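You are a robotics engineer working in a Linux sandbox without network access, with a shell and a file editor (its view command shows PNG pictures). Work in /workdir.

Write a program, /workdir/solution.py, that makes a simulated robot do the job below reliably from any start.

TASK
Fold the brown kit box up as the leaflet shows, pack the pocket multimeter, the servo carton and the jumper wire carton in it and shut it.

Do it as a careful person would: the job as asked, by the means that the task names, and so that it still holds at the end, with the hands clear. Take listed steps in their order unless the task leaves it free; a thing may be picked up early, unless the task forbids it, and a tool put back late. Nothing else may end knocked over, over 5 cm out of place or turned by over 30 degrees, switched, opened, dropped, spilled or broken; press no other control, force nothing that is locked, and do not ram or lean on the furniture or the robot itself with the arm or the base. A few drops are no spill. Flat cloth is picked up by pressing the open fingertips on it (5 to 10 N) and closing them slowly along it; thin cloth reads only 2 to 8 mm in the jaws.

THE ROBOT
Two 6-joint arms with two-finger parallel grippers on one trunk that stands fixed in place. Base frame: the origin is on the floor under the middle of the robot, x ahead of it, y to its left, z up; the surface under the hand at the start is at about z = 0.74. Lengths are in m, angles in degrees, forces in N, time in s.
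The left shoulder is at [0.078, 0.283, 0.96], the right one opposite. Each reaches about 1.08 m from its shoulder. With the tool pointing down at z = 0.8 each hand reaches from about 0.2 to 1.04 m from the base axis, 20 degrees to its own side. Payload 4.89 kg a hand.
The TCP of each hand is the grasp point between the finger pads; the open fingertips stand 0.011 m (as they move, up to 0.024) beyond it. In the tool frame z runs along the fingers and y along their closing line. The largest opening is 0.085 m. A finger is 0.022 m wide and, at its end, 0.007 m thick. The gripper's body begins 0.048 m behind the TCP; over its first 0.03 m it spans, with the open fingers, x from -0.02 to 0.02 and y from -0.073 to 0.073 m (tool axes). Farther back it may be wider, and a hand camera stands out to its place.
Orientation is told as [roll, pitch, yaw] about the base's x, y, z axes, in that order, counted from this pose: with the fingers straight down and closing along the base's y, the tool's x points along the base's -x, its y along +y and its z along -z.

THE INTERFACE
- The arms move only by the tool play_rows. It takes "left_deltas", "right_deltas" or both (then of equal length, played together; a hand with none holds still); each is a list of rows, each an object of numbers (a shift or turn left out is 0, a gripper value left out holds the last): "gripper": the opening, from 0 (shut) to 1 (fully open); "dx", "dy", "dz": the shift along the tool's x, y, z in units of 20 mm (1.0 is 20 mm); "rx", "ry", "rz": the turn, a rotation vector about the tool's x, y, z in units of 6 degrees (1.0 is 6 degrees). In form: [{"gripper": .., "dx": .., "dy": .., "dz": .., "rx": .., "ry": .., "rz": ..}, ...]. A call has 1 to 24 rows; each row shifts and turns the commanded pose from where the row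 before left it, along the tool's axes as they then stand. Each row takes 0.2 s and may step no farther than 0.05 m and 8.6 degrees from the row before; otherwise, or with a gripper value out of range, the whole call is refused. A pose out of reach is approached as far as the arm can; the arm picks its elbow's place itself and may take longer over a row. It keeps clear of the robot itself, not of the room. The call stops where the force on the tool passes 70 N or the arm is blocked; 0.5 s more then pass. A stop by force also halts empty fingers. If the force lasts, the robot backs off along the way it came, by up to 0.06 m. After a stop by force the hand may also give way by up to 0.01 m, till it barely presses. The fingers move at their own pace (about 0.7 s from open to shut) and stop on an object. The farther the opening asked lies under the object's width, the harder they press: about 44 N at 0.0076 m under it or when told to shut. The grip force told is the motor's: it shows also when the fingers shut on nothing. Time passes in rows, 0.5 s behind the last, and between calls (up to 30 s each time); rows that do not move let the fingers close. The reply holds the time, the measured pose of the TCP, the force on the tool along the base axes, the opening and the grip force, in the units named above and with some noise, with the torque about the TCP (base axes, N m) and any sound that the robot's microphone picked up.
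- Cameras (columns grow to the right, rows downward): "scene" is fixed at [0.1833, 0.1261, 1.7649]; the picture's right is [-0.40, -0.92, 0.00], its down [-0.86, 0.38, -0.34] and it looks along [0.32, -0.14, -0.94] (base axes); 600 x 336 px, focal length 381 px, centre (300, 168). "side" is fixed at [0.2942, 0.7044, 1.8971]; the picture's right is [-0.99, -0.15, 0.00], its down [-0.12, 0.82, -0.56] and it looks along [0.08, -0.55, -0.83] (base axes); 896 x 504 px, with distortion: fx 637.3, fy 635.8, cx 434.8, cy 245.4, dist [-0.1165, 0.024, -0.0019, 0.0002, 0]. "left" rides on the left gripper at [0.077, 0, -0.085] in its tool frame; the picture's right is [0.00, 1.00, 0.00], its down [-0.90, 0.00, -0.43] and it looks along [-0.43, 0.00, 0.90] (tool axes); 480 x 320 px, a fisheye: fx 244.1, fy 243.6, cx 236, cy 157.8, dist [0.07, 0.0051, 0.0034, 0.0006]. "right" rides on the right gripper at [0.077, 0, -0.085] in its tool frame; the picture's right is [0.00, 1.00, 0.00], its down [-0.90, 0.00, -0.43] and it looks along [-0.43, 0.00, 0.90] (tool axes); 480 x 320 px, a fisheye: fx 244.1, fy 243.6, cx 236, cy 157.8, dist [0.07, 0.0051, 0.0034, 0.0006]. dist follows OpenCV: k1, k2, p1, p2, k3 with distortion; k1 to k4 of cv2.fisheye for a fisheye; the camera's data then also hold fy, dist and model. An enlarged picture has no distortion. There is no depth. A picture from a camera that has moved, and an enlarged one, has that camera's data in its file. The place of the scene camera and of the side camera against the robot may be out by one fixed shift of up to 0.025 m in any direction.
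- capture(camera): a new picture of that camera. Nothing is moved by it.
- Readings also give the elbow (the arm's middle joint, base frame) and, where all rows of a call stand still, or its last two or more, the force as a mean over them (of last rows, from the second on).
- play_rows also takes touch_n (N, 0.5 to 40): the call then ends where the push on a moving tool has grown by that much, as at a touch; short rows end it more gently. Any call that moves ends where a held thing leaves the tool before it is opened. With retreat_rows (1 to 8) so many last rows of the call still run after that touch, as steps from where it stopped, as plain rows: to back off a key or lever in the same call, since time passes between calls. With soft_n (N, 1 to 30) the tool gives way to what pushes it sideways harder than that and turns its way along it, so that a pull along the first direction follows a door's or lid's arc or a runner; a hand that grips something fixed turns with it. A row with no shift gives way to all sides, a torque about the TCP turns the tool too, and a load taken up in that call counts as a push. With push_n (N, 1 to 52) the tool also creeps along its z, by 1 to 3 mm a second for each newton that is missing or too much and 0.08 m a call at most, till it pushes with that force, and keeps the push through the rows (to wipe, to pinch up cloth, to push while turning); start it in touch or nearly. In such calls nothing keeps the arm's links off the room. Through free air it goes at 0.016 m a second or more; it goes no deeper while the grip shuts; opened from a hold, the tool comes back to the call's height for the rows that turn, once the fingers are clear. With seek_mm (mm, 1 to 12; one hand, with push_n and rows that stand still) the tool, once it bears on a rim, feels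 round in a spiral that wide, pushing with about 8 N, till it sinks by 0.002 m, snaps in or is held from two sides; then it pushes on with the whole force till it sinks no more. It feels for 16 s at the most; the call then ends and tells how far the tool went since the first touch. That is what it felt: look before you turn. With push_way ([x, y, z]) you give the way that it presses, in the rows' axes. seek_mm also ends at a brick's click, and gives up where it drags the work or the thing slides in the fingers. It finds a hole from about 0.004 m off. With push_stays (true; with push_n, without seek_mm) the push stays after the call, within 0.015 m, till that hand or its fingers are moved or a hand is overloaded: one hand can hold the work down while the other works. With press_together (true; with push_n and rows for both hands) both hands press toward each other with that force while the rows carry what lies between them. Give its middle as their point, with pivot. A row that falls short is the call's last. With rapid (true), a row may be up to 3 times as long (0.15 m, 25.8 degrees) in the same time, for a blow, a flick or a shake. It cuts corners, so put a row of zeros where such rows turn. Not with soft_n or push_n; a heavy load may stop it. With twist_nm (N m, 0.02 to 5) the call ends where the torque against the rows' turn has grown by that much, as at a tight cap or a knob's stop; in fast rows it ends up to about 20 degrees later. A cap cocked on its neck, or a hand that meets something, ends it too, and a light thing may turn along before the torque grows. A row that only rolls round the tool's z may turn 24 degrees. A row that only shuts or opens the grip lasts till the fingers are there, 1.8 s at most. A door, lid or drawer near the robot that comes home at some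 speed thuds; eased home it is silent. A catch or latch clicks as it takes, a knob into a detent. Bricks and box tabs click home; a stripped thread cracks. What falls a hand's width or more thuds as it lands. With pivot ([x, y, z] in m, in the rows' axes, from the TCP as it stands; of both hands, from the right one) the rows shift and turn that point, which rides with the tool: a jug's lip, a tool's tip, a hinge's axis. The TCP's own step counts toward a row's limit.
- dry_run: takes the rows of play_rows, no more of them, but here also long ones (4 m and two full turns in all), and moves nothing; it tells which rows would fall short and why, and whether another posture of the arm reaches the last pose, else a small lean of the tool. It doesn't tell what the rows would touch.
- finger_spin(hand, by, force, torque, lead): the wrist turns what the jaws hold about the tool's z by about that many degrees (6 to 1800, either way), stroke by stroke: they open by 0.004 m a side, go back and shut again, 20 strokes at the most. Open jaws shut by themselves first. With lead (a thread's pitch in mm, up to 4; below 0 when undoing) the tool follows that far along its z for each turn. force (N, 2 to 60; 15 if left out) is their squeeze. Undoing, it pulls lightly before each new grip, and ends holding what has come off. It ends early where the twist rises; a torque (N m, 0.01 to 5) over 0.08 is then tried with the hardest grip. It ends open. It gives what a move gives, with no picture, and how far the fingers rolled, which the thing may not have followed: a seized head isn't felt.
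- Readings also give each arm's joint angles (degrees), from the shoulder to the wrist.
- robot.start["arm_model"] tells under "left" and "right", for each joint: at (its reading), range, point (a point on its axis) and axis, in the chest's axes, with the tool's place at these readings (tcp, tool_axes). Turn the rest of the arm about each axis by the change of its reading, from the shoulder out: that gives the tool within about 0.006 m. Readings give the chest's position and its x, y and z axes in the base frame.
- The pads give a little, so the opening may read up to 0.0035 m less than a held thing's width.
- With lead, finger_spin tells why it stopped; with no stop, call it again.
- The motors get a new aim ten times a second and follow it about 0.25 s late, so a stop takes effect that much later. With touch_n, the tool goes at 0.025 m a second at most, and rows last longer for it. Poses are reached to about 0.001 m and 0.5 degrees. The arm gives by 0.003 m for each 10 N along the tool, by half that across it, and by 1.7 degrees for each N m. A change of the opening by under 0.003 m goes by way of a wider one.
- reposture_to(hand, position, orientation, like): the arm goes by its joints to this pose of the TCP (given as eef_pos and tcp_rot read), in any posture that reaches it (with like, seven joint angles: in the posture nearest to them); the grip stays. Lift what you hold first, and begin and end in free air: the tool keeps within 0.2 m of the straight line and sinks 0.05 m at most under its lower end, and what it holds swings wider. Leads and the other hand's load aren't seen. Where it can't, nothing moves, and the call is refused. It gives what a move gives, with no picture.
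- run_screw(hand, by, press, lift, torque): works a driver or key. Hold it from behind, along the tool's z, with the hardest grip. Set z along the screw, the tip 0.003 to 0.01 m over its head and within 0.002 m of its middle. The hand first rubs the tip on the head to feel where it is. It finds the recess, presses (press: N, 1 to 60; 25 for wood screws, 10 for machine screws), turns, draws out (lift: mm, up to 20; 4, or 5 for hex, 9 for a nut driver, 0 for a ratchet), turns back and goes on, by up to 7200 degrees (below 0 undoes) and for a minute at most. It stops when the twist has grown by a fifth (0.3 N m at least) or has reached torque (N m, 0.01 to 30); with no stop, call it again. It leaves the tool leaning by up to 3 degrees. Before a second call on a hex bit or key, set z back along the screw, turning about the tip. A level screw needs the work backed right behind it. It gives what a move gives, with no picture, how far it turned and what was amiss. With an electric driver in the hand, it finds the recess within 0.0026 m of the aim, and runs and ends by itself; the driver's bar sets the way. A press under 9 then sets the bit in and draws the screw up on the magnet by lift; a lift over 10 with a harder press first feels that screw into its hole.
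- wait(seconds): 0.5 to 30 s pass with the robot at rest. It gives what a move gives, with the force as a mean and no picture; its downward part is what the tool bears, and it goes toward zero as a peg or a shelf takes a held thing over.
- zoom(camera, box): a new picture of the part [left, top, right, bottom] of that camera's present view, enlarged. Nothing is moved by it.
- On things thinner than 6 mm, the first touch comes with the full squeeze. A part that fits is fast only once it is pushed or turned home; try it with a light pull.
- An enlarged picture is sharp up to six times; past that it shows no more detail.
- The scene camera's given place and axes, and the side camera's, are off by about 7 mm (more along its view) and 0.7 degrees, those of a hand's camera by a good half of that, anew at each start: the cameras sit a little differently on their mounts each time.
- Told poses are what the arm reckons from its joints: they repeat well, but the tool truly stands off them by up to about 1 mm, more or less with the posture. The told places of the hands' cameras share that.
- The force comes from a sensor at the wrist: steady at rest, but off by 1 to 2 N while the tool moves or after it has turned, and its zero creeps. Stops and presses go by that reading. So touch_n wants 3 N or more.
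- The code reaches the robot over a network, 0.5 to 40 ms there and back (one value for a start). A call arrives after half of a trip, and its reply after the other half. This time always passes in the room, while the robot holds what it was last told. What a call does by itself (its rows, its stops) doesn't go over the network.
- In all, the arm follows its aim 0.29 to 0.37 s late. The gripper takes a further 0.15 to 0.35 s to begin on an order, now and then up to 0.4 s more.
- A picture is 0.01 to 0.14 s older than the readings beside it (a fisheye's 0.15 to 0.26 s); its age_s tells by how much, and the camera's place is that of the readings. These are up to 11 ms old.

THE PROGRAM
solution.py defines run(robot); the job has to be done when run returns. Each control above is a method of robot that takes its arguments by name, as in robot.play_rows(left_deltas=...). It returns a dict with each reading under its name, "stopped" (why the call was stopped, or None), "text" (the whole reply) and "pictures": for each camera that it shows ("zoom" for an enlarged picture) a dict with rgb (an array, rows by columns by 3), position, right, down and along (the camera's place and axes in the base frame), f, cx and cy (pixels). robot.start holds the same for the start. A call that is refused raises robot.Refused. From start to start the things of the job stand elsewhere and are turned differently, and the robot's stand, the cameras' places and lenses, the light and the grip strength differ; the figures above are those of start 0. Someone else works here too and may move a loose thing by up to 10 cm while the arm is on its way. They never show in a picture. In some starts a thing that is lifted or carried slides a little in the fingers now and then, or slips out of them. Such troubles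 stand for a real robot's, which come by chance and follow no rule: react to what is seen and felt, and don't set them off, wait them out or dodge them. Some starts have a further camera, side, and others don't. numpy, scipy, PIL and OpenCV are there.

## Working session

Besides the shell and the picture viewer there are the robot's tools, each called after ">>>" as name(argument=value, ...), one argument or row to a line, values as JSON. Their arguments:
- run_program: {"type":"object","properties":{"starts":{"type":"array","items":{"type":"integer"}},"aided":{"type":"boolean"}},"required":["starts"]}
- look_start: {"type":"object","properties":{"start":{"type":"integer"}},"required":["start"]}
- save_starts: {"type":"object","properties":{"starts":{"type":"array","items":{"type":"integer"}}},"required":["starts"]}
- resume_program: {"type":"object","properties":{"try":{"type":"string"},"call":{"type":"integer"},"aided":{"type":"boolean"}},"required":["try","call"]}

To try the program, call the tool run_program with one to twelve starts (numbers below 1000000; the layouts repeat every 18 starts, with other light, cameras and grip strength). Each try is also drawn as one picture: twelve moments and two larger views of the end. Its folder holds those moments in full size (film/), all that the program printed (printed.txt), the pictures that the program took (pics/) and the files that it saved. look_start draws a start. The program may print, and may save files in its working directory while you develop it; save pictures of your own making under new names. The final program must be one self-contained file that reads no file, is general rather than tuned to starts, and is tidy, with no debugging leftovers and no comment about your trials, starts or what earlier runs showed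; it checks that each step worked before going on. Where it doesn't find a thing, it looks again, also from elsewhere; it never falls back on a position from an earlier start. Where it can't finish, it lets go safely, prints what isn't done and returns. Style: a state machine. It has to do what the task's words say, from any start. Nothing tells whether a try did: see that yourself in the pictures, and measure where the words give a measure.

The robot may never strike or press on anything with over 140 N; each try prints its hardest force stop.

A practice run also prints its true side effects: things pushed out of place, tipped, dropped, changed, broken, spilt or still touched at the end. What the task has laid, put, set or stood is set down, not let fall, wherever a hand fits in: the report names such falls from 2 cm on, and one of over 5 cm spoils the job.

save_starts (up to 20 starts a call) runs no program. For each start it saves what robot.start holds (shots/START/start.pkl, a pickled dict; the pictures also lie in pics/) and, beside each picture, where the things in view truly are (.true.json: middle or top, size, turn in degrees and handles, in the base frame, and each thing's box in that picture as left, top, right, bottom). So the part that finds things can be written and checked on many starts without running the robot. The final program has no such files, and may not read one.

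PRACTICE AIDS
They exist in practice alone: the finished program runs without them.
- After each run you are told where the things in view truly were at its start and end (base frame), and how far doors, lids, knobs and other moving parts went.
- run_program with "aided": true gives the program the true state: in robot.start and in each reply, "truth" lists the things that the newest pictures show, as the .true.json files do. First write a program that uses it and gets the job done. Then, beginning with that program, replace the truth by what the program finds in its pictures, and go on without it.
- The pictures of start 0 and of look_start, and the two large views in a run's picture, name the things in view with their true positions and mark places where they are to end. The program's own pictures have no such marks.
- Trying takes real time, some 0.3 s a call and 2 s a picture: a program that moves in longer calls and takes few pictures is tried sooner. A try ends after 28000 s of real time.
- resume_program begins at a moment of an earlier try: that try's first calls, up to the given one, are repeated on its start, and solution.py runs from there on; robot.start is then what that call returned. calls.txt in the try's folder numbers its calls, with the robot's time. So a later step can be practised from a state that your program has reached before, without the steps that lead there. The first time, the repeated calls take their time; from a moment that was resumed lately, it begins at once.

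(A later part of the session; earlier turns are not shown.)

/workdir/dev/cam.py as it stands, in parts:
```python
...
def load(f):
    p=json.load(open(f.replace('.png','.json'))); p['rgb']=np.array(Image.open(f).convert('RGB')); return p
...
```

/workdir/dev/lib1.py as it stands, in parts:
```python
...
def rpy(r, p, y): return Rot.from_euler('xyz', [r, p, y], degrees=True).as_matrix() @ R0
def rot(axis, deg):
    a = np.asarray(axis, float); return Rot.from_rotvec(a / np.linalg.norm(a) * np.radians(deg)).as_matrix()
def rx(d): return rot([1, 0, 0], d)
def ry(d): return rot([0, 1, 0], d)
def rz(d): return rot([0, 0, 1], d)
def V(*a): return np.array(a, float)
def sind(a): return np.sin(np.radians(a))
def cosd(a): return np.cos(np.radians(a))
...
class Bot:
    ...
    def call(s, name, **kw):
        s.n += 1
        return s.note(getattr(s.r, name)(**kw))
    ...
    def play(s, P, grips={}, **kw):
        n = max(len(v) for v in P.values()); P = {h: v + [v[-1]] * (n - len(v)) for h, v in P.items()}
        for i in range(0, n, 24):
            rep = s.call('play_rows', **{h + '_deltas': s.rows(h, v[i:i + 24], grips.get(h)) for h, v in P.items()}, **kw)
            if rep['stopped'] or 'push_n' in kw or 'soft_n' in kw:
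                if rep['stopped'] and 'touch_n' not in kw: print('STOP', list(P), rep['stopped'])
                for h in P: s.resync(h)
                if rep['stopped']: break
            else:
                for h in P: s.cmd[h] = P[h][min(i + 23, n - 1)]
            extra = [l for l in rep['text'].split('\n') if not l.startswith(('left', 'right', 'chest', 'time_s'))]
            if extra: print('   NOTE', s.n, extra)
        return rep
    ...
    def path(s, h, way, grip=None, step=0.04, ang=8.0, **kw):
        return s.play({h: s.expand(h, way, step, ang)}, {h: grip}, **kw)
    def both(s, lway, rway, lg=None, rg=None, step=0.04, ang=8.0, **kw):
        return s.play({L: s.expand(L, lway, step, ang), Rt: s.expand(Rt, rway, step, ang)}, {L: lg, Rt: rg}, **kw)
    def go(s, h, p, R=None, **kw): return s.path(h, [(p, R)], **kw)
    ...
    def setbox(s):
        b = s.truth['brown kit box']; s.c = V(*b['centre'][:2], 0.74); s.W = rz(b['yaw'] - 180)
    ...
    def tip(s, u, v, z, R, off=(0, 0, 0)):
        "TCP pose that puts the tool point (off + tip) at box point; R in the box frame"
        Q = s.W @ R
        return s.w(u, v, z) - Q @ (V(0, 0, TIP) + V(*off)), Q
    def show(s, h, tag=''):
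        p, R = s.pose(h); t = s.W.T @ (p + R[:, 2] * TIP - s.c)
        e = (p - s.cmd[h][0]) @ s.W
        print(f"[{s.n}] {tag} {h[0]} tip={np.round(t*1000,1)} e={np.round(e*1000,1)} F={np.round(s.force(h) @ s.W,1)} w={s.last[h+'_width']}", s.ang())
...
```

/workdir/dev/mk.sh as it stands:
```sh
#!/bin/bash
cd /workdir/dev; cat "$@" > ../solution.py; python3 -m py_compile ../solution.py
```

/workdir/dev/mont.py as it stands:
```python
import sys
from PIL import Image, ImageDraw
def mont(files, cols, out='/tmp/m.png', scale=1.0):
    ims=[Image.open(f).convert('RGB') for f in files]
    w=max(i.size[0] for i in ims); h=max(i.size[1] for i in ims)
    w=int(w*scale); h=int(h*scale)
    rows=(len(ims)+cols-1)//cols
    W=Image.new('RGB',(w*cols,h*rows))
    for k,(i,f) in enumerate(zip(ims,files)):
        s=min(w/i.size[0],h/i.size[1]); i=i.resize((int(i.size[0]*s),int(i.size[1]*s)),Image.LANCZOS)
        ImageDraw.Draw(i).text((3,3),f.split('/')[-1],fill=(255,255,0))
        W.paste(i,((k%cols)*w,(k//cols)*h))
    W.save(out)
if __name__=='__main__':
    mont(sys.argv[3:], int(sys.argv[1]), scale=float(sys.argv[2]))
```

>>> run_program(
  starts=[0],
  aided=true,
)

```text
start 0: the program ran to its end; ended at 49 s after 28 calls; force stops 0; side effects: homebox is still touched; picture: runs/006_start0/film.png
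truly, at the start (base frame, m): brown kit box middle [0.416, -0.117, 0.741], turned 162.0 degrees; pocket multimeter middle [0.303, 0.266, 0.748], turned -105.0 degrees; brown kit box inside top [0.416, -0.118, 0.743], turned 162.0 degrees; servo carton middle [0.414, 0.177, 0.75], turned 75.0 degrees; jumper wire carton middle [0.548, 0.143, 0.748], turned -132.0 degrees; box leaflet middle [0.729, -0.027, 0.873], turned -87.0 degrees; brown kit box left back ear middle [0.504, -0.255, 0.741], turned to 0.0 degrees (shut 90.0, open 0.0); wiring chart middle [0.747, 0.585, 0.915], turned -90.0 degrees; brown kit box left side middle [0.536, -0.154, 0.741], turned to 0.0 degrees (shut 90.0, open 0.0); yellow patch plug middle [0.45, 0.328, 0.746], turned -90.0 degrees; yellow patch plug middle [0.45, 0.418, 0.746], turned -90.0 degrees; blue patch plug middle [0.45, 0.473, 0.746], turned -90.0 degrees; brown kit box left lid wing middle [0.463, -0.351, 0.741], turned to 0.0 degrees (shut 90.0, open 0.0); brown kit box left front ear middle [0.568, -0.052, 0.741], turned to -0.0 degrees (shut 90.0, open 0.0); yellow patch lead middle [0.349, 0.373, 0.743]; blue patch plug middle [0.45, 0.563, 0.746], turned -90.0 degrees
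truly, at the end (base frame, m): brown kit box middle [0.418, -0.117, 0.741], turned 163.0 degrees; pocket multimeter middle [0.303, 0.266, 0.748], turned -105.0 degrees; brown kit box inside top [0.418, -0.119, 0.743], turned 163.0 degrees; servo carton middle [0.414, 0.177, 0.75], turned 75.0 degrees; jumper wire carton middle [0.548, 0.143, 0.748], turned -132.0 degrees; brown kit box front wall middle [0.449, -0.016, 0.741], turned to 0.0 degrees (shut 90.0, open 0.0); brown kit box right side middle [0.298, -0.08, 0.741], turned to 0.0 degrees (shut 90.0, open 0.0); brown kit box wall top middle [0.457, 0.01, 0.742], turned to -0.0 degrees (shut 90.0, open 0.0); brown kit box right back ear middle [0.267, -0.181, 0.742], turned to 0.0 degrees (shut 90.0, open 0.0); brown kit box inner wall middle [0.465, 0.036, 0.742], turned to -0.0 degrees (shut 90.0, open 0.0); brown kit box left side middle [0.538, -0.154, 0.742], turned to 0.0 degrees (shut 90.0, open 0.0); brown kit box left front ear middle [0.57, -0.052, 0.742], turned to 0.0 degrees (shut 90.0, open 0.0); brown kit box right front ear middle [0.33, 0.022, 0.742], turned to 0.0 degrees (shut 90.0, open 0.0); brown kit box back wall middle [0.387, -0.218, 0.741], turned to 0.0 degrees (shut 90.0, open 0.0); brown kit box left back ear middle [0.507, -0.255, 0.742], turned to 0.0 degrees (shut 90.0, open 0.0); brown kit box right lid wing middle [0.246, -0.283, 0.741], turned to 0.0 degrees (shut 90.0, open 0.0)
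truly, parts that move: brown kit box left back ear turns from 90 (shut) to 0 (open) degrees: 0 at the start, 0 to 0 on the way, 0 at the end; brown kit box left side turns from 90 (shut) to 0 (open) degrees: 0 at the start, 0 to 0 on the way, 0 at the end; brown kit box left lid wing turns from 90 (shut) to 0 (open) degrees: 0 at the start, 0 to 0 on the way, 0 at the end; brown kit box left front ear turns from 90 (shut) to 0 (open) degrees: -0 at the start, -0 to -0 on the way, 0 at the end; brown kit box back wall turns from 90 (shut) to 0 (open) degrees: -0 at the start, -0 to -0 on the way, 0 at the end; brown kit box lid turns from 90 (shut) to 0 (open) degrees: 0 at the start, 0 to 0 on the way, 0 at the end; brown kit box lid flap turns from 90 (shut) to 0 (open) degrees: 0 at the start, 0 to 0 on the way, 0 at the end; brown kit box front wall turns from 90 (shut) to 0 (open) degrees: -0 at the start, -0 to -0 on the way, 0 at the end
[4]  l tip=[ 0.3 30.9  6.6] e=[0.2 0.8 8.6] F=[-9.7  5.6 22.3] w=0.0 box=[0.0, 0.0, 1.0, 0, 0]
[5]  r tip=[-160.4  -29.6    0.8] e=[-0.4  0.5  0.3] F=[-0.1  0.2 -1.1] w=0.0 box=[0.0, 0.0, 1.0, 0, 0]
[6]  r tip=[-160.1  -29.7    0.5] e=[-1.1  0.4  0. ] F=[-2.2  1.  -0.3] w=0.0 box=[0.0, 0.0, 1.0, 0, 0]
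[7]  r tip=[-159.5  -30.1    0.5] e=[-1.4 -0.   0. ] F=[-4.6  0.4 -0.2] w=0.0 box=[1.0, 0.0, 1.0, 1, 0]
[8]  r tip=[-159.1  -30.3    0.5] e=[-2.  -0.2  0. ] F=[-5.   1.3 -0.8] w=0.0 box=[1.0, 0.0, 1.0, 1, 0]
[9]  r tip=[-158.5  -30.4    0.4] e=[-2.4 -0.3 -0.1] F=[-7.2 -0.7  0.2] w=0.0 box=[2.0, 1.0, 1.0, 1, 0]
[11] 5 r tip=[-158.5  -30.6    2.8] e=[-2.3 -0.4 -1.5] F=[-5.  -1.1 -2.2] w=0.0 Rside=2.7 box=[2.0, 1.0, 1.0, 1, 0]
[12] 10 r tip=[-158.1  -30.1    6.8] e=[-2.3  0.  -1.3] F=[-4.6  0.2 -3.2] w=0.0 Rside=6.9 box=[2.0, 1.0, 1.0, 1, 0]
[13] 20 r tip=[-154.   -29.6   15.4] e=[ 0.1  0.5 -0.2] F=[ 0.4 -0.2 -0.6] w=0.0 box=[2.0, 1.0, 1.0, 1, 0]
[14] 30 r tip=[-151.4  -29.8   22.1] e=[-0.2  0.3 -0.6] F=[ 0.6  0.3 -1.7] w=0.0 box=[2.0, 1.0, 1.0, 1, 0]
[15] 45 r tip=[-144.8  -30.4   31.8] e=[-0.2 -0.3 -0.4] F=[ 0.4  0.4 -1.6] w=0.0 box=[2.0, 1.0, 1.0, 1, 0]
[16] 60 r tip=[-135.3  -29.1   37.9] e=[-0.4  1.  -0.2] F=[-0.4  0.4 -1.1] w=0.0 box=[2.0, 1.0, 1.0, 1, 0]
[17] 75 r tip=[-125.   -30.1   40. ] e=[-0.7  0.  -0.2] F=[ 0.4  0.9 -1.2] w=0.0 box=[2.0, 1.0, 1.0, 1, 0]
[18] 90 r tip=[-114.3  -29.6   39.2] e=[-0.3  0.4 -0.3] F=[ 0.9  0.8 -0.4] w=0.0 box=[2.0, 1.0, 1.0, 1, 0]
[19] 90 r tip=[-114.3  -29.5   39.3] e=[-0.3  0.5 -0.2] F=[ 1.3  0.9 -0.1] w=0.0 box=[2.0, 1.0, 1.0, 1, 0]
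[20] released r tip=[-171.3  -29.8   40. ] e=[-0.4  0.3  0. ] F=[ 0.5  0.7 -1.5] w=0.0 box=[2.0, 1.0, 1.0, 1, 0]
[21] 110 r tip=[-101.4  -30.1   37.7] e=[-0.5 -0.  -0. ] F=[-0.1  1.1 -1. ] w=0.0 box=[2.0, 1.0, 1.0, 1, 0]
[22] released r tip=[-171.5  -29.8   40.2] e=[-0.6  0.3  0.2] F=[-0.2 -0.1 -0.6] w=0.0 box=[2.0, 1.0, 1.0, 1, 0]
[23] 130 r tip=[-89.5 -29.5  31.6] e=[-0.3  0.6  0. ] F=[ 0.6  0.8 -0.6] w=0.0 box=[2.0, 1.0, 1.0, 1, 0]
[24] released r tip=[-170.9  -30.    40. ] e=[-0.   0.1  0. ] F=[ 0.6  1.1 -1.5] w=0.0 box=[2.0, 1.0, 1.0, 1, 0]
[25] 150 r tip=[-80.3 -30.   21.5] e=[ 0.   0.1 -0.3] F=[-0.2 -0.8 -0.7] w=0.0 box=[2.0, 1.0, 1.0, 1, 0]
[26] released r tip=[-171.5  -29.5   40.1] e=[-0.6  0.5  0.1] F=[ 1.   0.6 -0.5] w=0.0 box=[2.0, 1.0, 1.0, 1, 0]
[28] later r tip=[-171.4  -29.6   40. ] e=[-0.4  0.5  0. ] F=[ 0.4  1.4 -0.8] w=0.0 box=[2.0, 1.0, 1.0, 1, 0]
```

```bash
cd /workdir; cat $(ls -d runs/* | tail -1)/printed.txt | head -7
```

```text
[4]  l tip=[ 0.3 30.9  6.6] e=[0.2 0.8 8.6] F=[-9.7  5.6 22.3] w=0.0 box=[0.0, 0.0, 1.0, 0, 0]
[5]  r tip=[-160.4  -29.6    0.8] e=[-0.4  0.5  0.3] F=[-0.1  0.2 -1.1] w=0.0 box=[0.0, 0.0, 1.0, 0, 0]
[6]  r tip=[-160.1  -29.7    0.5] e=[-1.1  0.4  0. ] F=[-2.2  1.  -0.3] w=0.0 box=[0.0, 0.0, 1.0, 0, 0]
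[7]  r tip=[-159.5  -30.1    0.5] e=[-1.4 -0.   0. ] F=[-4.6  0.4 -0.2] w=0.0 box=[1.0, 0.0, 1.0, 1, 0]
[8]  r tip=[-159.1  -30.3    0.5] e=[-2.  -0.2  0. ] F=[-5.   1.3 -0.8] w=0.0 box=[1.0, 0.0, 1.0, 1, 0]
[9]  r tip=[-158.5  -30.4    0.4] e=[-2.4 -0.3 -0.1] F=[-7.2 -0.7  0.2] w=0.0 box=[2.0, 1.0, 1.0, 1, 0]
[11] 5 r tip=[-158.5  -30.6    2.8] e=[-2.3 -0.4 -1.5] F=[-5.  -1.1 -2.2] w=0.0 Rside=2.7 box=[2.0, 1.0, 1.0, 1, 0]
```

```bash
cd /workdir/dev; cat > e3.py <<'EOF'
def run(robot):
    b = Bot(robot); b.setbox()
    b.go(Rt, [0.5, -0.3, 1.05])
    RL = rpy(0, 0, -180)
    RR = ry(-5) @ rpy(0, 0, 0)
    b.go(L, [0.5, 0.2, 1.05], rpy(0, 0, -100))
    b.both([b.tip(0.05, 0.0, 0.15, RL)], [b.tip(-0.17, 0.0, 0.2, RR)], 1, 0)
    off = (-0.011, 0, 0)
    b.both([b.tip(0.05, 0.0, 0.0, RL)], [b.tip(-0.156, 0.0, 0.02, RR, off)])
    b.both([b.tip(0.05, 0.0, -0.0125 + 0.003 - 0.011, RL)], [b.tip(-0.156, 0.0, 0.0005, RR, off)], step=0.005); b.show(L)
    for u in (-0.149, -0.146, -0.144):
        b.path(Rt, [b.tip(u, 0, 0.0005, RR, off)], step=0.005); b.show(Rt)
    def arc(th):
        r = np.interp(th, [0, 50, 90], [0.0425, 0.0445, 0.038]); t = np.interp(th, [0, 50, 90], [0.001, 0.001, 0.0015])
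        return b.tip(-0.1015 - r * cosd(th) - t * sind(th), 0, 0.0015 + r * sind(th) - t * cosd(th), RR, off)
    b.call('capture', camera=Rt)
    for th in (5, 10, 20, 30, 45, 60, 75, 90):
        b.path(Rt, [arc(th - 2.5), arc(th)]); b.show(Rt, th)
        if b.truth['brown kit box right side']['now'] < th / 4: b.show(L); return
    for top in (90, 110, 130, 150):
        b.path(Rt, [arc(t) for t in range(70, top + 1, 10)] if top > 90 else [arc(90)]); b.show(Rt, top)
        b.path(Rt, [arc(t) for t in range(top, 79, -10)] + [b.tip(-0.16, 0, 0.04, RR, off)]); b.show(Rt, 'released')
    b.call('wait', seconds=10); b.call('capture', camera=Rt); b.show(Rt, 'later')
EOF
./mk.sh lib1.py e3.py
```

```text
(no output)
```

>>> run_program(
  starts=[0],
  aided=true,
)

```text
start 0: the program ran to its end; ended at 17 s after 10 calls; force stops 1, the hardest at 70 N; side effects: homebox is still touched; picture: runs/007_start0/film.png
truly, at the start (base frame, m): brown kit box middle [0.416, -0.117, 0.741], turned 162.0 degrees; pocket multimeter middle [0.303, 0.266, 0.748], turned -105.0 degrees; brown kit box inside top [0.416, -0.118, 0.743], turned 162.0 degrees; servo carton middle [0.414, 0.177, 0.75], turned 75.0 degrees; jumper wire carton middle [0.548, 0.143, 0.748], turned -132.0 degrees; box leaflet middle [0.729, -0.027, 0.873], turned -87.0 degrees; brown kit box left back ear middle [0.504, -0.255, 0.741], turned to 0.0 degrees (shut 90.0, open 0.0); wiring chart middle [0.747, 0.585, 0.915], turned -90.0 degrees; brown kit box left side middle [0.536, -0.154, 0.741], turned to 0.0 degrees (shut 90.0, open 0.0); yellow patch plug middle [0.45, 0.328, 0.746], turned -90.0 degrees; yellow patch plug middle [0.45, 0.418, 0.746], turned -90.0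 degrees; blue patch plug middle [0.45, 0.473, 0.746], turned -90.0 degrees; brown kit box left lid wing middle [0.463, -0.351, 0.741], turned to 0.0 degrees (shut 90.0, open 0.0); brown kit box left front ear middle [0.568, -0.052, 0.741], turned to -0.0 degrees (shut 90.0, open 0.0); yellow patch lead middle [0.349, 0.373, 0.743]; blue patch plug middle [0.45, 0.563, 0.746], turned -90.0 degrees
truly, at the end (base frame, m): brown kit box middle [0.421, -0.119, 0.741], turned 162.0 degrees; pocket multimeter middle [0.303, 0.266, 0.748], turned -105.0 degrees; brown kit box inside top [0.42, -0.12, 0.743], turned 162.0 degrees; servo carton middle [0.414, 0.177, 0.75], turned 75.0 degrees; jumper wire carton middle [0.548, 0.143, 0.748], turned -132.0 degrees; brown kit box right side middle [0.301, -0.08, 0.742], turned to 0.6 degrees (shut 90.0, open 0.0); brown kit box left side middle [0.541, -0.157, 0.742], turned to 0.0 degrees (shut 90.0, open 0.0); brown kit box right back ear middle [0.27, -0.181, 0.742], turned to 0.1 degrees (shut 90.0, open 0.0); brown kit box back wall middle [0.389, -0.219, 0.741], turned to 0.0 degrees (shut 90.0, open 0.0); brown kit box right front ear middle [0.334, 0.022, 0.742], turned to 0.0 degrees (shut 90.0, open 0.0); brown kit box front wall middle [0.453, -0.018, 0.742], turned to 0.0 degrees (shut 90.0, open 0.0); brown kit box left back ear middle [0.509, -0.257, 0.742], turned to 0.0 degrees (shut 90.0, open 0.0); brown kit box left front ear middle [0.573, -0.054, 0.742], turned to 0.0 degrees (shut 90.0, open 0.0); brown kit box wall top middle [0.461, 0.008, 0.742], turned to -0.0 degrees (shut 90.0, open 0.0); brown kit box inner wall middle [0.469, 0.034, 0.742], turned to -0.0 degrees (shut 90.0, open 0.0); brown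 kit box lid middle [0.358, -0.315, 0.741], turned to -0.0 degrees (shut 90.0, open 0.0)
truly, parts that move: brown kit box left back ear turns from 90 (shut) to 0 (open) degrees: 0 at the start, 0 to 0 on the way, 0 at the end; brown kit box left side turns from 90 (shut) to 0 (open) degrees: 0 at the start, 0 to 0 on the way, 0 at the end; brown kit box left lid wing turns from 90 (shut) to 0 (open) degrees: 0 at the start, 0 to 0 on the way, 0 at the end; brown kit box left front ear turns from 90 (shut) to 0 (open) degrees: -0 at the start, -0 to -0 on the way, 0 at the end; brown kit box back wall turns from 90 (shut) to 0 (open) degrees: -0 at the start, -0 to -0 on the way, 0 at the end; brown kit box lid turns from 90 (shut) to 0 (open) degrees: 0 at the start, 0 to 0 on the way, -0 at the end; brown kit box lid flap turns from 90 (shut) to 0 (open) degrees: 0 at the start, 0 to 0 on the way, 0 at the end; brown kit box inner wall turns from 90 (shut) to 0 (open) degrees: 0 at the start, 0 to 0 on the way, -0 at the end
[5]  l tip=[ 50.3  -0.1 -10.4] e=[ 0.3 -0.1 10.1] F=[-12.9   8.7  26.8] w=0.0854 box=[0.0, 0.0, 1.0, 0, 0]
STOP ['right'] stopped in row 2 (right hand): the force on the tool passed its limit at 70 N (the readings are from after the stop); the commanded pose is now the measured one
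[6]  r tip=[-162.     0.7    1.5] e=[0. 0. 0.] F=[ 0.6  0.5 -0.2] w=0.0 box=[0.0, 0.0, 1.0, 0, 0]
   NOTE 7 ['stops so far: 1, the hardest at 70 N']
[7]  r tip=[-158.8    0.2    1.3] e=[-1.7  0.2  1.7] F=[-5.2  0.   5.8] w=0.0 box=[2.0, 1.0, 1.0, 0, 0]
   NOTE 8 ['stops so far: 1, the hardest at 70 N']
[8]  r tip=[-156.2   -0.1    1.4] e=[-1.1 -0.1  1.8] F=[-6.1  0.6  6. ] w=0.0 box=[4.0, 0.0, 1.0, 0, 0]
   NOTE 10 ['stops so far: 1, the hardest at 70 N']
[10] 5 r tip=[-155.1   -0.4    2.9] e=[-0.2 -0.3 -0.4] F=[ 0.3 -0.  -0.6] w=0.0 box=[5.0, -0.0, 1.0, 0, 0]
[10]  l tip=[50.6  0.1 -9.8] e=[ 0.7  0.1 10.7] F=[-4.2  4.7  4.8] w=0.085 box=[5.0, -0.0, 1.0, 0, 0]
```

```bash
cd /workdir/dev; sed -i 's/RR = ry(-5) @ rpy(0, 0, 0)/RR = rpy(0, 0, 0)/' e3.py; sed -i "s/'chest', 'time_s'))\]/'chest', 'time_s', 'stops so far'))]/" lib1.py; ./mk.sh lib1.py e3.py
```

```text
(no output)
```

>>> run_program(
  starts=[0],
  aided=true,
)

```text
start 0: the program ran to its end; ended at 18 s after 12 calls; force stops 0; side effects: homebox is still touched; picture: runs/008_start0/film.png
truly, at the start (base frame, m): brown kit box middle [0.416, -0.117, 0.741], turned 162.0 degrees; pocket multimeter middle [0.303, 0.266, 0.748], turned -105.0 degrees; brown kit box inside top [0.416, -0.118, 0.743], turned 162.0 degrees; servo carton middle [0.414, 0.177, 0.75], turned 75.0 degrees; jumper wire carton middle [0.548, 0.143, 0.748], turned -132.0 degrees; box leaflet middle [0.729, -0.027, 0.873], turned -87.0 degrees; brown kit box left back ear middle [0.504, -0.255, 0.741], turned to 0.0 degrees (shut 90.0, open 0.0); wiring chart middle [0.747, 0.585, 0.915], turned -90.0 degrees; brown kit box left side middle [0.536, -0.154, 0.741], turned to 0.0 degrees (shut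 90.0, open 0.0); yellow patch plug middle [0.45, 0.328, 0.746], turned -90.0 degrees; yellow patch plug middle [0.45, 0.418, 0.746], turned -90.0 degrees; blue patch plug middle [0.45, 0.473, 0.746], turned -90.0 degrees; brown kit box left lid wing middle [0.463, -0.351, 0.741], turned to 0.0 degrees (shut 90.0, open 0.0); brown kit box left front ear middle [0.568, -0.052, 0.741], turned to -0.0 degrees (shut 90.0, open 0.0); yellow patch lead middle [0.349, 0.373, 0.743]; blue patch plug middle [0.45, 0.563, 0.746], turned -90.0 degrees
truly, at the end (base frame, m): brown kit box middle [0.418, -0.118, 0.741], turned 162.0 degrees; pocket multimeter middle [0.303, 0.266, 0.748], turned -105.0 degrees; brown kit box inside top [0.417, -0.119, 0.743], turned 162.0 degrees; servo carton middle [0.414, 0.177, 0.75], turned 75.0 degrees; jumper wire carton middle [0.548, 0.143, 0.748], turned -132.0 degrees; brown kit box right side middle [0.298, -0.08, 0.741], turned to 0.0 degrees (shut 90.0, open 0.0); brown kit box left side middle [0.538, -0.156, 0.741], turned to 0.0 degrees (shut 90.0, open 0.0); brown kit box right front ear middle [0.331, 0.023, 0.742], turned to -0.0 degrees (shut 90.0, open 0.0); brown kit box right back ear middle [0.267, -0.18, 0.741], turned to 0.0 degrees (shut 90.0, open 0.0); brown kit box back wall middle [0.386, -0.219, 0.741], turned to 0.1 degrees (shut 90.0, open 0.0); brown kit box front wall middle [0.45, -0.017, 0.741], turned to 0.0 degrees (shut 90.0, open 0.0); brown kit box left back ear middle [0.506, -0.256, 0.741], turned to 0.0 degrees (shut 90.0, open 0.0); brown kit box left front ear middle [0.57, -0.053, 0.742], turned to 0.0 degrees (shut 90.0, open 0.0); brown kit box wall top middle [0.458, 0.009, 0.742], turned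 to -0.0 degrees (shut 90.0, open 0.0); brown kit box inner wall middle [0.466, 0.035, 0.742], turned to -0.0 degrees (shut 90.0, open 0.0); brown kit box lid middle [0.356, -0.314, 0.742], turned to -0.0 degrees (shut 90.0, open 0.0)
truly, parts that move: brown kit box left back ear turns from 90 (shut) to 0 (open) degrees: 0 at the start, 0 to 0 on the way, 0 at the end; brown kit box left side turns from 90 (shut) to 0 (open) degrees: 0 at the start, 0 to 0 on the way, 0 at the end; brown kit box left lid wing turns from 90 (shut) to 0 (open) degrees: 0 at the start, 0 to 0 on the way, 0 at the end; brown kit box left front ear turns from 90 (shut) to 0 (open) degrees: -0 at the start, -0 to -0 on the way, 0 at the end; brown kit box back wall turns from 90 (shut) to 0 (open) degrees: -0 at the start, -0 to 0.1 on the way, 0.1 at the end; brown kit box lid turns from 90 (shut) to 0 (open) degrees: 0 at the start, 0 to 0 on the way, -0 at the end; brown kit box lid flap turns from 90 (shut) to 0 (open) degrees: 0 at the start, 0 to 0 on the way, 0 at the end; brown kit box inner wall turns from 90 (shut) to 0 (open) degrees: 0 at the start, 0 to 0 on the way, -0 at the end
[5]  l tip=[ 50.7   0.6 -10.4] e=[ 0.6  0.6 10.1] F=[-12.6   8.5  26.8] w=0.0854 box=[0.0, 0.0, 1.0, 0, 0]
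[6]  r tip=[-160.4    0.4    0.8] e=[-0.5  0.4  0.3] F=[ 0.1  0.6 -0.7] w=0.0 box=[0.0, 0.0, 1.0, 0, 0]
[7]  r tip=[-159.6    0.     0.5] e=[-2.5  0.   0. ] F=[-5.3  0.4 -0.8] w=0.0 box=[1.0, 0.0, 1.0, 0, 0]
[8]  r tip=[-158.7   -0.1    0.5] e=[-3.5 -0.1  0. ] F=[-8.2 -0.9  0.1] w=0.0 box=[2.0, 1.0, 1.0, 0, 0]
[10] 5 r tip=[-158.3   -0.1    3.4] e=[-3.  -0.1 -0.8] F=[-7.4 -1.1 -2.7] w=0.0 Rside=3.4 box=[2.0, -0.0, 1.0, 0, 0]
[11] 10 r tip=[-157.7   -0.1    6.3] e=[-2.7 -0.1 -1.7] F=[-5.8 -0.7 -2.6] w=0.0 Rside=7.1 box=[2.0, -0.0, 1.0, 0, 0]
[12] 20 r tip=[-153.9    0.4   14.7] e=[-0.3  0.4 -0.7] F=[ 0.7  0.1 -1.8] w=0.0 box=[2.0, -0.0, 1.0, 0, 0]
[12]  l tip=[ 52.7  -0.2 -10.2] e=[ 2.5 -0.2 10.3] F=[-5.7  6.1 24.8] w=0.0854 box=[2.0, -0.0, 1.0, 0, 0]
```

```bash
cd /workdir/dev; cat > e3.py <<'EOF'
def run(robot):
    b = Bot(robot); b.setbox()
    b.go(Rt, [0.5, -0.3, 1.05])
    RL = rpy(0, 0, -180)
    RR = rpy(0, 0, 0)
    b.go(L, [0.5, 0.2, 1.05], rpy(0, 0, -100))
    b.both([b.tip(0.05, 0.0, 0.15, RL)], [b.tip(-0.17, 0.0, 0.2, RR)], 1, 0)
    off = (-0.011, 0, 0)
    b.both([b.tip(0.05, 0.0, 0.0, RL)], [b.tip(-0.156, 0.0, 0.02, RR, off)]); b.show(L)
    b.both([b.tip(0.046, 0.0, -0.0125 + 0.003 - 0.015, RL)], [b.tip(-0.156, 0.0, 0.0005, RR, off)], step=0.004); b.show(L)
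    for u in (-0.149, -0.144, -0.141):
        b.path(Rt, [b.tip(u, 0, 0.0005, RR, off)], step=0.003); b.show(Rt)
    b.show(L)
    def arc(th):
        r = np.interp(th, [0, 20, 50, 90], [0.0395, 0.0395, 0.043, 0.038]); t = np.interp(th, [0, 50, 90], [0.001, 0.001, 0.0015])
        return b.tip(-0.1015 - r * cosd(th) - t * sind(th), 0, 0.0015 + r * sind(th) - t * cosd(th), RR, off)
    b.call('capture', camera=Rt)
    for th in (5, 10, 20, 30, 45, 60, 75, 90):
        b.path(Rt, [arc(th - 2.5), arc(th)]); b.show(Rt, th)
        if b.truth['brown kit box right side']['now'] < th / 4: b.show(L); return
    for top in (90, 110, 130, 150):
        b.path(Rt, [arc(t) for t in range(70, top + 1, 10)] if top > 90 else [arc(90)]); b.show(Rt, top)
        b.path(Rt, [arc(t) for t in range(top, 79, -10)] + [b.tip(-0.16, 0, 0.04, RR, off)]); b.show(Rt, 'released')
    b.call('wait', seconds=10); b.call('capture', camera=Rt); b.show(Rt, 'later')
EOF
./mk.sh lib1.py e3.py
```

```text
(no output)
```

>>> run_program(
  starts=[0],
  aided=true,
)

```text
start 0: the program ran to its end; ended at 50 s after 27 calls; force stops 0; side effects: homebox is still touched; picture: runs/009_start0/film.png
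truly, at the start (base frame, m): brown kit box middle [0.416, -0.117, 0.741], turned 162.0 degrees; pocket multimeter middle [0.303, 0.266, 0.748], turned -105.0 degrees; brown kit box inside top [0.416, -0.118, 0.743], turned 162.0 degrees; servo carton middle [0.414, 0.177, 0.75], turned 75.0 degrees; jumper wire carton middle [0.548, 0.143, 0.748], turned -132.0 degrees; box leaflet middle [0.729, -0.027, 0.873], turned -87.0 degrees; brown kit box left back ear middle [0.504, -0.255, 0.741], turned to 0.0 degrees (shut 90.0, open 0.0); wiring chart middle [0.747, 0.585, 0.915], turned -90.0 degrees; brown kit box left side middle [0.536, -0.154, 0.741], turned to 0.0 degrees (shut 90.0, open 0.0); yellow patch plug middle [0.45, 0.328, 0.746], turned -90.0 degrees; yellow patch plug middle [0.45, 0.418, 0.746], turned -90.0 degrees; blue patch plug middle [0.45, 0.473, 0.746], turned -90.0 degrees; brown kit box left lid wing middle [0.463, -0.351, 0.741], turned to 0.0 degrees (shut 90.0, open 0.0); brown kit box left front ear middle [0.568, -0.052, 0.741], turned to -0.0 degrees (shut 90.0, open 0.0); yellow patch lead middle [0.349, 0.373, 0.743]; blue patch plug middle [0.45, 0.563, 0.746], turned -90.0 degrees
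truly, at the end (base frame, m): brown kit box middle [0.418, -0.118, 0.741], turned 163.0 degrees; pocket multimeter middle [0.303, 0.266, 0.748], turned -105.0 degrees; brown kit box inside top [0.417, -0.119, 0.743], turned 163.0 degrees; servo carton middle [0.414, 0.177, 0.75], turned 75.0 degrees; jumper wire carton middle [0.548, 0.143, 0.748], turned -132.0 degrees; brown kit box left side middle [0.538, -0.155, 0.741], turned to 0.1 degrees (shut 90.0, open 0.0); brown kit box back wall middle [0.386, -0.219, 0.741], turned to 0.1 degrees (shut 90.0, open 0.0); brown kit box front wall middle [0.449, -0.017, 0.742], turned to 0.0 degrees (shut 90.0, open 0.0); brown kit box right side middle [0.301, -0.081, 0.753], turned to 29.1 degrees (shut 90.0, open 0.0); brown kit box left back ear middle [0.506, -0.256, 0.742], turned to 0.1 degrees (shut 90.0, open 0.0); brown kit box left front ear middle [0.57, -0.053, 0.742], turned to 0.0 degrees (shut 90.0, open 0.0); brown kit box wall top middle [0.458, 0.009, 0.742], turned to -0.0 degrees (shut 90.0, open 0.0); brown kit box right front ear middle [0.333, 0.021, 0.753], turned to -0.0 degrees (shut 90.0, open 0.0); brown kit box right back ear middle [0.27, -0.182, 0.753], turned to 0.1 degrees (shut 90.0, open 0.0); brown kit box inner wall middle [0.466, 0.035, 0.742], turned to -0.0 degrees (shut 90.0, open 0.0); brown kit box lid middle [0.356, -0.315, 0.742], turned to -0.1 degrees (shut 90.0, open 0.0)
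truly, parts that move: brown kit box left back ear turns from 90 (shut) to 0 (open) degrees: 0 at the start, 0 to 0.1 on the way, 0.1 at the end; brown kit box left side turns from 90 (shut) to 0 (open) degrees: 0 at the start, 0 to 0.1 on the way, 0.1 at the end; brown kit box left lid wing turns from 90 (shut) to 0 (open) degrees: 0 at the start, 0 to 0 on the way, 0 at the end; brown kit box left front ear turns from 90 (shut) to 0 (open) degrees: -0 at the start, -0 to -0 on the way, 0 at the end; brown kit box back wall turns from 90 (shut) to 0 (open) degrees: -0 at the start, -0 to 0.1 on the way, 0.1 at the end; brown kit box lid turns from 90 (shut) to 0 (open) degrees: 0 at the start, -0.1 to 0 on the way, -0.1 at the end; brown kit box lid flap turns from 90 (shut) to 0 (open) degrees: 0 at the start, 0 to 0 on the way, 0 at the end; brown kit box inner wall turns from 90 (shut) to 0 (open) degrees: 0 at the start, 0 to 0 on the way, -0 at the end
] e=[-0.3  0.4  0.2] F=[-1.2  1.1 -1.3] w=0.0 box=[0.0, 0.0, 1.0, 0, 0]
[7]  r tip=[-159.9    0.     0.7] e=[-4.5  0.   0.2] F=[-13.1   1.9   0.1] w=0.0 box=[0.0, 0.0, 1.0, 1, 0]
[8]  r tip=[-158.6   -0.5    0.7] e=[-6.1 -0.5  0.2] F=[-17.9   1.2   0.5] w=0.0 box=[2.0, 1.0, 1.0, 1, 0]
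[8]  l tip=[ 50.9   0.3 -10.3] e=[ 4.6  0.3 14.2] F=[ 0.9  6.  29.8] w=0.0854 box=[2.0, 1.0, 1.0, 1, 0]
[10] 5 r tip=[-158.2   -0.5    3. ] e=[-5.7 -0.4 -0.9] F=[-16.4   1.1  -1.1] w=0.0 Rside=2.7 box=[2.0, -0.0, 1.0, 1, 0]
[11] 10 r tip=[-157.7   -0.7    5.8] e=[-5.6 -0.6 -1.6] F=[-16.3   1.1  -2.5] w=0.0 Rside=6.3 box=[2.0, -0.0, 1.0, 1, 0]
[12] 20 r tip=[-156.5   -0.8   12.6] e=[-6.  -0.7 -1.5] F=[-16.3  -0.4  -2.5] w=0.0 Rside=14.3 box=[2.0, -0.0, 1.0, 1, 0]
[13] 30 r tip=[-154.3   -0.8   19.6] e=[-5.6 -0.8 -1.4] F=[-16.7  -0.7   0.4] w=0.0 Rside=23.2 box=[2.0, -0.0, 1.0, 1, 0]
[14] 45 r tip=[-147.9   -0.7   30.8] e=[-4.3 -0.6  0. ] F=[-12.7  -2.    3.5] w=0.0 Rside=38.8 box=[2.0, -0.0, 1.0, 1, 0]
[15] 60 r tip=[-138.5   -0.5   39.7] e=[-3.9 -0.4  2.6] F=[-12.6  -2.8  10.4] w=0.0 Rside=54.2 box=[2.0, -0.0, 1.0, 1, 0]
[16] 75 r tip=[-135.5   -0.7   41.9] e=[-11.1  -0.6   2.2] F=[-13.3  -0.9  13.1] w=0.0 Rside=58.8 box=[2.0, -0.0, 1.0, 1, 0]
[17] 90 r tip=[-135.4   -0.6   41.9] e=[-21.1  -0.6   2.4] F=[-13.1  -1.   13. ] w=0.0 Rside=59.0 box=[2.0, -0.0, 1.0, 1, 0]
[18] 90 r tip=[-135.4   -0.6   42. ] e=[-21.1  -0.6   2.5] F=[-12.8  -1.2  12.8] w=0.0 Rside=59.0 box=[2.0, -0.0, 1.0, 1, 0]
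[19] released r tip=[-188.    -0.3   38.3] e=[-17.   -0.3  -1.7] F=[ 0.4  1.2 -0.9] w=0.0 Rside=29.1 box=[2.0, -0.0, 1.0, 1, 0]
[20] 110 r tip=[-131.5    0.1   37.6] e=[-30.5   0.1  -0.1] F=[-0.1  1.1 -0.1] w=0.0 Rside=29.1 box=[2.0, -0.0, 1.0, 1, 0]
[21] released r tip=[-201.8   -0.    40. ] e=[-30.8  -0.    0. ] F=[ 1.   0.5 -0.8] w=0.0 Rside=29.1 box=[2.0, -0.0, 1.0, 1, 0]
[22] 130 r tip=[-131.6    0.3   38. ] e=[-42.3   0.3   6.4] F=[ 0.   0.2 -0.4] w=0.0 Rside=29.1 box=[2.0, -0.0, 1.0, 1, 0]
[23] released r tip=[-213.4    0.2   46. ] e=[-42.4   0.2   6. ] F=[ 0.6  1.1 -0.9] w=0.0 Rside=29.1 box=[2.0, -0.0, 1.0, 1, 0]
[24] 150 r tip=[-131.2    0.3   37.4] e=[-50.8   0.3  15.6] F=[ 0.6  1.7 -0.8] w=0.0 Rside=29.1 box=[2.0, -0.0, 1.0, 1, 0]
[25] released r tip=[-222.3    0.    55.1] e=[-51.3   0.   15.1] F=[ 0.6  1.1 -0.7] w=0.0 Rside=29.1 box=[2.0, -0.0, 1.0, 1, 0]
[27] later r tip=[-222.1   -0.1   55.3] e=[-51.   -0.1  15.3] F=[ 0.5  1.3 -0.9] w=0.0 Rside=29.1 box=[2.0, -0.0, 1.0, 1, 0]
```

```bash
cd /workdir/dev; cat > arm.py <<'EOF'
import pickle, numpy as np
from lib1 import *
ST = pickle.load(open('/workdir/shots/0/start.pkl', 'rb'))
AM = ST['arm_model']; CH = V(0, 0, 0.96); IDX = [0, 1, 3, 4, 5, 6]
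def fk(h, q):
    m = AM[h]; R = np.eye(3); t = np.zeros(3); P = []; A = []
    for i, a in zip(IDX, q):
        p = R @ np.array(m['point'][i]) + t; ax = R @ np.array(m['axis'][i]); P.append(p + CH); A.append(ax)
        Q = rot(ax, a - m['at'][i]); R = Q @ R; t = Q @ (t - p) + p
    return R @ np.array(m['tcp']) + t + CH, R @ np.array(m['tool_axes']).T, np.array(P), np.array(A)
def home(h): return np.array(AM[h]['at'])[IDX]
def ik(h, p, R, q=None):
    q = home(h) if q is None else np.array(q)
    for it in range(100):
        x, X, P, A = fk(h, q)
        e = np.r_[p - x, Rot.from_matrix(R @ X.T).as_rotvec()]
        if np.abs(e).max() < 2e-4: return q
        J = np.vstack([np.cross(A, x - P).T, A.T])
        d = np.degrees(J.T @ np.linalg.solve(J @ J.T + 1e-4 * np.eye(6), e)); q = q + d * min(1, 15 / np.abs(d).max())
    return None
def limits(h, q):
    r = np.array(AM[h]['range'])[IDX]; return np.minimum(q - r[:, 0], r[:, 1] - q)
def unit(v): return v / np.linalg.norm(v)
def caps(h, q, w=0.0):
    x, X, P, A = fk(h, q); sh, el, w1, w2, fl = P[1], P[2], P[3], P[4], P[5]
    w3 = x - X[:, 2] * 0.242; a1 = unit(w2 - w1); a2 = unit(w3 - w2); T = lambda *v: x + X @ V(*v)
    k = 0.05 + w * 0.15
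    return dict(upper=(sh, el + a1 * 0.131, 0.05), elbow=(el + a1 * 0.02, el + a1 * 0.14, 0.055), fore=(el, w1, 0.038), w1=(w1 - a1 * 0.02, w1 + a1 * 0.12, 0.04),
                w2=(w2 - a2 * 0.01, w2 + a2 * 0.11, 0.04), w3=(T(0, 0, -0.262), T(0, 0, -0.125), 0.04), cam=(T(0.081, -0.01, -0.098), T(0.081, 0.01, -0.098), 0.018),
                box=(T(-0.04, 0, -0.108), T(-0.04, 0, -0.092), 0.022), kn=(T(0, -k, -0.065), T(0, k, -0.065), 0.018),
                fa=(T(0, w / 2 + 0.003, 0.012 - w * 0.15), T(0, w / 2 + 0.012, -0.03), 0.012), fb=(T(0, -w / 2 - 0.003, 0.012 - w * 0.15), T(0, -w / 2 - 0.012, -0.03), 0.012))
def segd(a, b, c, d):
    s = np.linspace(0, 1, 15)[:, None]; P = a + s * (b - a); v = d - c
    t = np.clip((P - c) @ v / (v @ v), 0, 1)[:, None]; return np.linalg.norm(P - c - t * v, axis=1).min()
def clear(ql, qr, wl=0, wr=0):
    A, B = caps(L, ql, wl), caps(Rt, qr, wr)
    return min((round(segd(*A[i][:2], *B[j][:2]) - A[i][2] - B[j][2], 3), i, j) for i in A for j in B)
def layouts():
    import json, glob
    out = []
    for s in range(18):
        th = {}
        for f in glob.glob(f'/workdir/shots/{s}/pics/*.true.json'):
            for t in json.load(open(f))['things']: th[t['name']] = t
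        out.append(th)
    return out
if __name__ == '__main__':
    class B(Bot):
        def __init__(s): s.c = V(0.416, -0.117, 0.74); s.W = rz(-18)
    b = B()
    ql = ik(L, *b.tip(0.051, 0, -0.0103, rpy(0, 0, -179.9))); qr = ik(Rt, *b.tip(-0.1354, 0, 0.042, rpy(0, 0, 0)))
    print(ql, qr, clear(ql, qr, 0.085))
    ql = ik(L, *b.tip(0.0, 0.03, 0.0064, rx(-20) @ rpy(0, 0, -90))); qr = ik(Rt, *b.tip(-0.0803, -0.03, 0.0215, rpy(0, 0, 0)))
    print(ql, qr, clear(ql, qr, 0.0))
EOF
python3 arm.py; cat ../runs/009_start0/calls.txt | sed -n 14,20p; python3 mont.py 2 1 ../runs/009_start0/film/0[58]*.png; python3 -c "
from PIL import Image; print(Image.open('/tmp/m.png').size, Image.open('/workdir/runs/009_start0/film.png').size)"
```

```text
[ 42.5279  43.3031  91.0527 134.3582  89.997  204.6293] [ 37.691   10.7405 136.621  147.3604  89.9983  55.6939] (np.float64(0.018), 'w2', 'w3')
[ 33.5899  34.5356 111.1792 151.305   70.7625 -73.4603] [ 28.498   13.2431 138.9172 152.1591  89.9984  46.501 ] (np.float64(0.018), 'kn', 'kn')
14 21.3 s play_rows
15 22.4 s play_rows
16 23.3 s play_rows
17 24.2 s play_rows
18 25.2 s play_rows
19 26.7 s play_rows
20 28.4 s play_rows
(1280, 400) (1280, 1000)
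```

View /tmp/m.png

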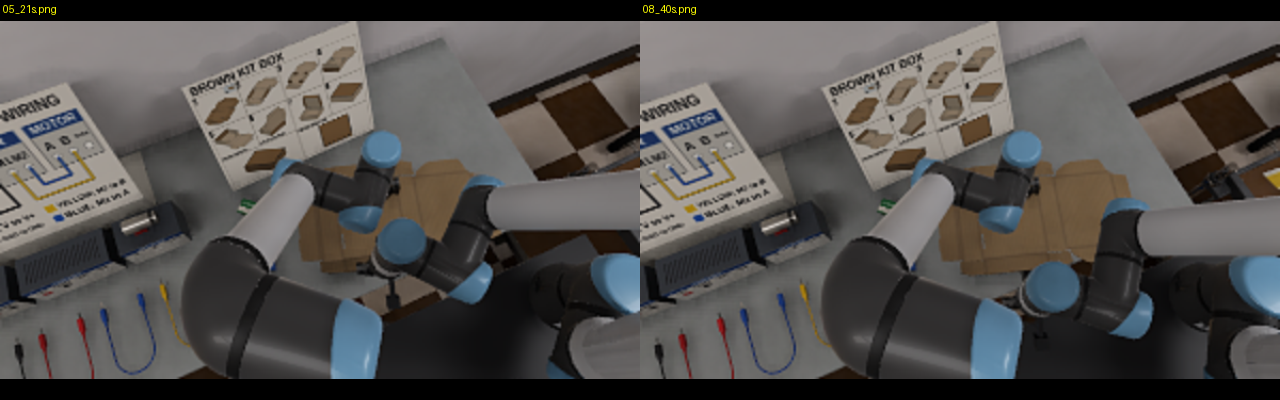

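```bash
cd /workdir/dev; cat > /tmp/a.py <<'EOF'
import sys; sys.path.insert(0,'/workdir/dev')
from arm import *
class B(Bot):
    def __init__(s,t): s.truth=t; s.setbox()
LY=layouts()
for lean_h in (25,35):
  for lean_p in (0,15):
    for u in (-0.09,0.09):
        res=[]
        for t in LY:
            b=B(t)
            qr=ik(Rt,*b.tip(0,-0.01,0.003,rx(lean_h)@rpy(0,0,90))); ql=ik(L,*b.tip(u,0.0,0.03,rx(-lean_p)@rpy(0,0,0)))
            res.append(clear(ql,qr)+(limits(L,ql).min().round(),limits(Rt,qr).min().round()))
        print(lean_h,lean_p,u,min(res),min(r[3] for r in res),min(r[4] for r in res))
EOF
python3 /tmp/a.py
cat > e4.py <<'EOF'
def run(robot):
    b = Bot(robot); b.setbox()
    b.go(Rt, [0.5, -0.3, 1.05])
    RH = rx(35) @ rpy(0, 0, 90); RP = rpy(0, 0, 0); oh = (0.011, 0, 0)
    b.both([b.tip(-0.16, 0.0, 0.15, RP)], [b.tip(0, -0.01, 0.15, RH, oh)], 0, 0)
    def side(s, tops, hold=0):
        off = (s * 0.011, 0, 0)
        b.path(L, [b.tip(s * 0.155, 0.0, 0.09, RP, off), b.tip(s * 0.155, 0.0, 0.008, RP, off)])
        b.path(L, [b.tip(s * 0.155, 0.0, 0.0005, RP, off), b.tip(s * 0.1435, 0, 0.0005, RP, off)], step=0.003); b.show(L); b.show(Rt)
        def arc(th):
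            r = np.interp(th, [0, 25, 50, 90], [0.042, 0.042, 0.045, 0.040]); t = np.interp(th, [0, 50, 90], [0.001, 0.001, 0.0015])
            R = rx(-np.interp(th, [50, 90], [0, 12])) @ RP
            return b.tip(s * (0.1015 + r * cosd(th) + t * sind(th)), 0, 0.0015 + r * sind(th) - t * cosd(th), R, off)
        b.path(L, [arc(t) for t in range(5, 61, 5)]); b.call('capture', camera=Rt); b.show(L, 60)
        for top, hold in tops:
            b.path(L, [arc(t) for t in range(70, top + 1, 10)]); b.show(L, top)
            if hold: b.call('wait', seconds=hold); b.show(L, 'held')
            b.path(L, [arc(t) for t in range(top, 79, -10)] + [b.tip(s * 0.145, 0, 0.035, RP, off)]); b.show(L, 'released')
        b.path(L, [b.tip(s * 0.145, 0, 0.1, RP, off)])
    b.path(Rt, [b.tip(0, -0.01, 0.01, RH, oh)]); b.show(Rt)
    b.path(Rt, [b.tip(0, -0.013, -0.013, RH, oh)], step=0.003); b.show(Rt)
    side(-1, [(90, 0), (90, 10), (110, 0), (120, 0), (120, 0), (130, 0)])
    b.path(L, [b.tip(-0.145, 0.08, 0.1, rx(-12) @ RP), b.tip(0.145, 0.08, 0.1, rx(-12) @ RP)])
    side(1, [(120, 0)])
    b.call('wait', seconds=10); b.call('capture', camera=Rt); b.show(Rt, 'later')
EOF
sed -i "s/extra = .*/extra = [l for l in rep['text'].split('\\\\n') if not l.startswith(('left_', 'right_', 'left joints', 'right joints', 'chest', 'time_s', 'stops so far'))]/" lib1.py; grep -n "extra = " lib1.py; ./mk.sh lib1.py e4.py
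```

```text
25 0 -0.09 (np.float64(-0.005), 'w2', 'w2', np.float64(71.0), np.float64(20.0)) 52.0 9.0
25 0 0.09 (np.float64(-0.015), 'cam', 'box', np.float64(55.0), np.float64(30.0)) 55.0 9.0
25 15 -0.09 (np.float64(0.028), 'kn', 'kn', np.float64(40.0), np.float64(29.0)) 40.0 9.0
25 15 0.09 (np.float64(0.012), 'cam', 'box', np.float64(49.0), np.float64(29.0)) 49.0 9.0
35 0 -0.09 (np.float64(0.024), 'kn', 'kn', np.float64(52.0), np.float64(10.0)) 52.0 6.0
35 0 0.09 (np.float64(0.006), 'cam', 'box', np.float64(55.0), np.float64(29.0)) 55.0 6.0
35 15 -0.09 (np.float64(0.039), 'kn', 'kn', np.float64(40.0), np.float64(27.0)) 40.0 6.0
35 15 0.09 (np.float64(0.032), 'cam', 'box', np.float64(49.0), np.float64(27.0)) 49.0 6.0
57:            extra = [l for l in rep['text'].split('\n') if not l.startswith(('left_', 'right_', 'left joints', 'right joints', 'chest', 'time_s', 'stops so far'))]
```

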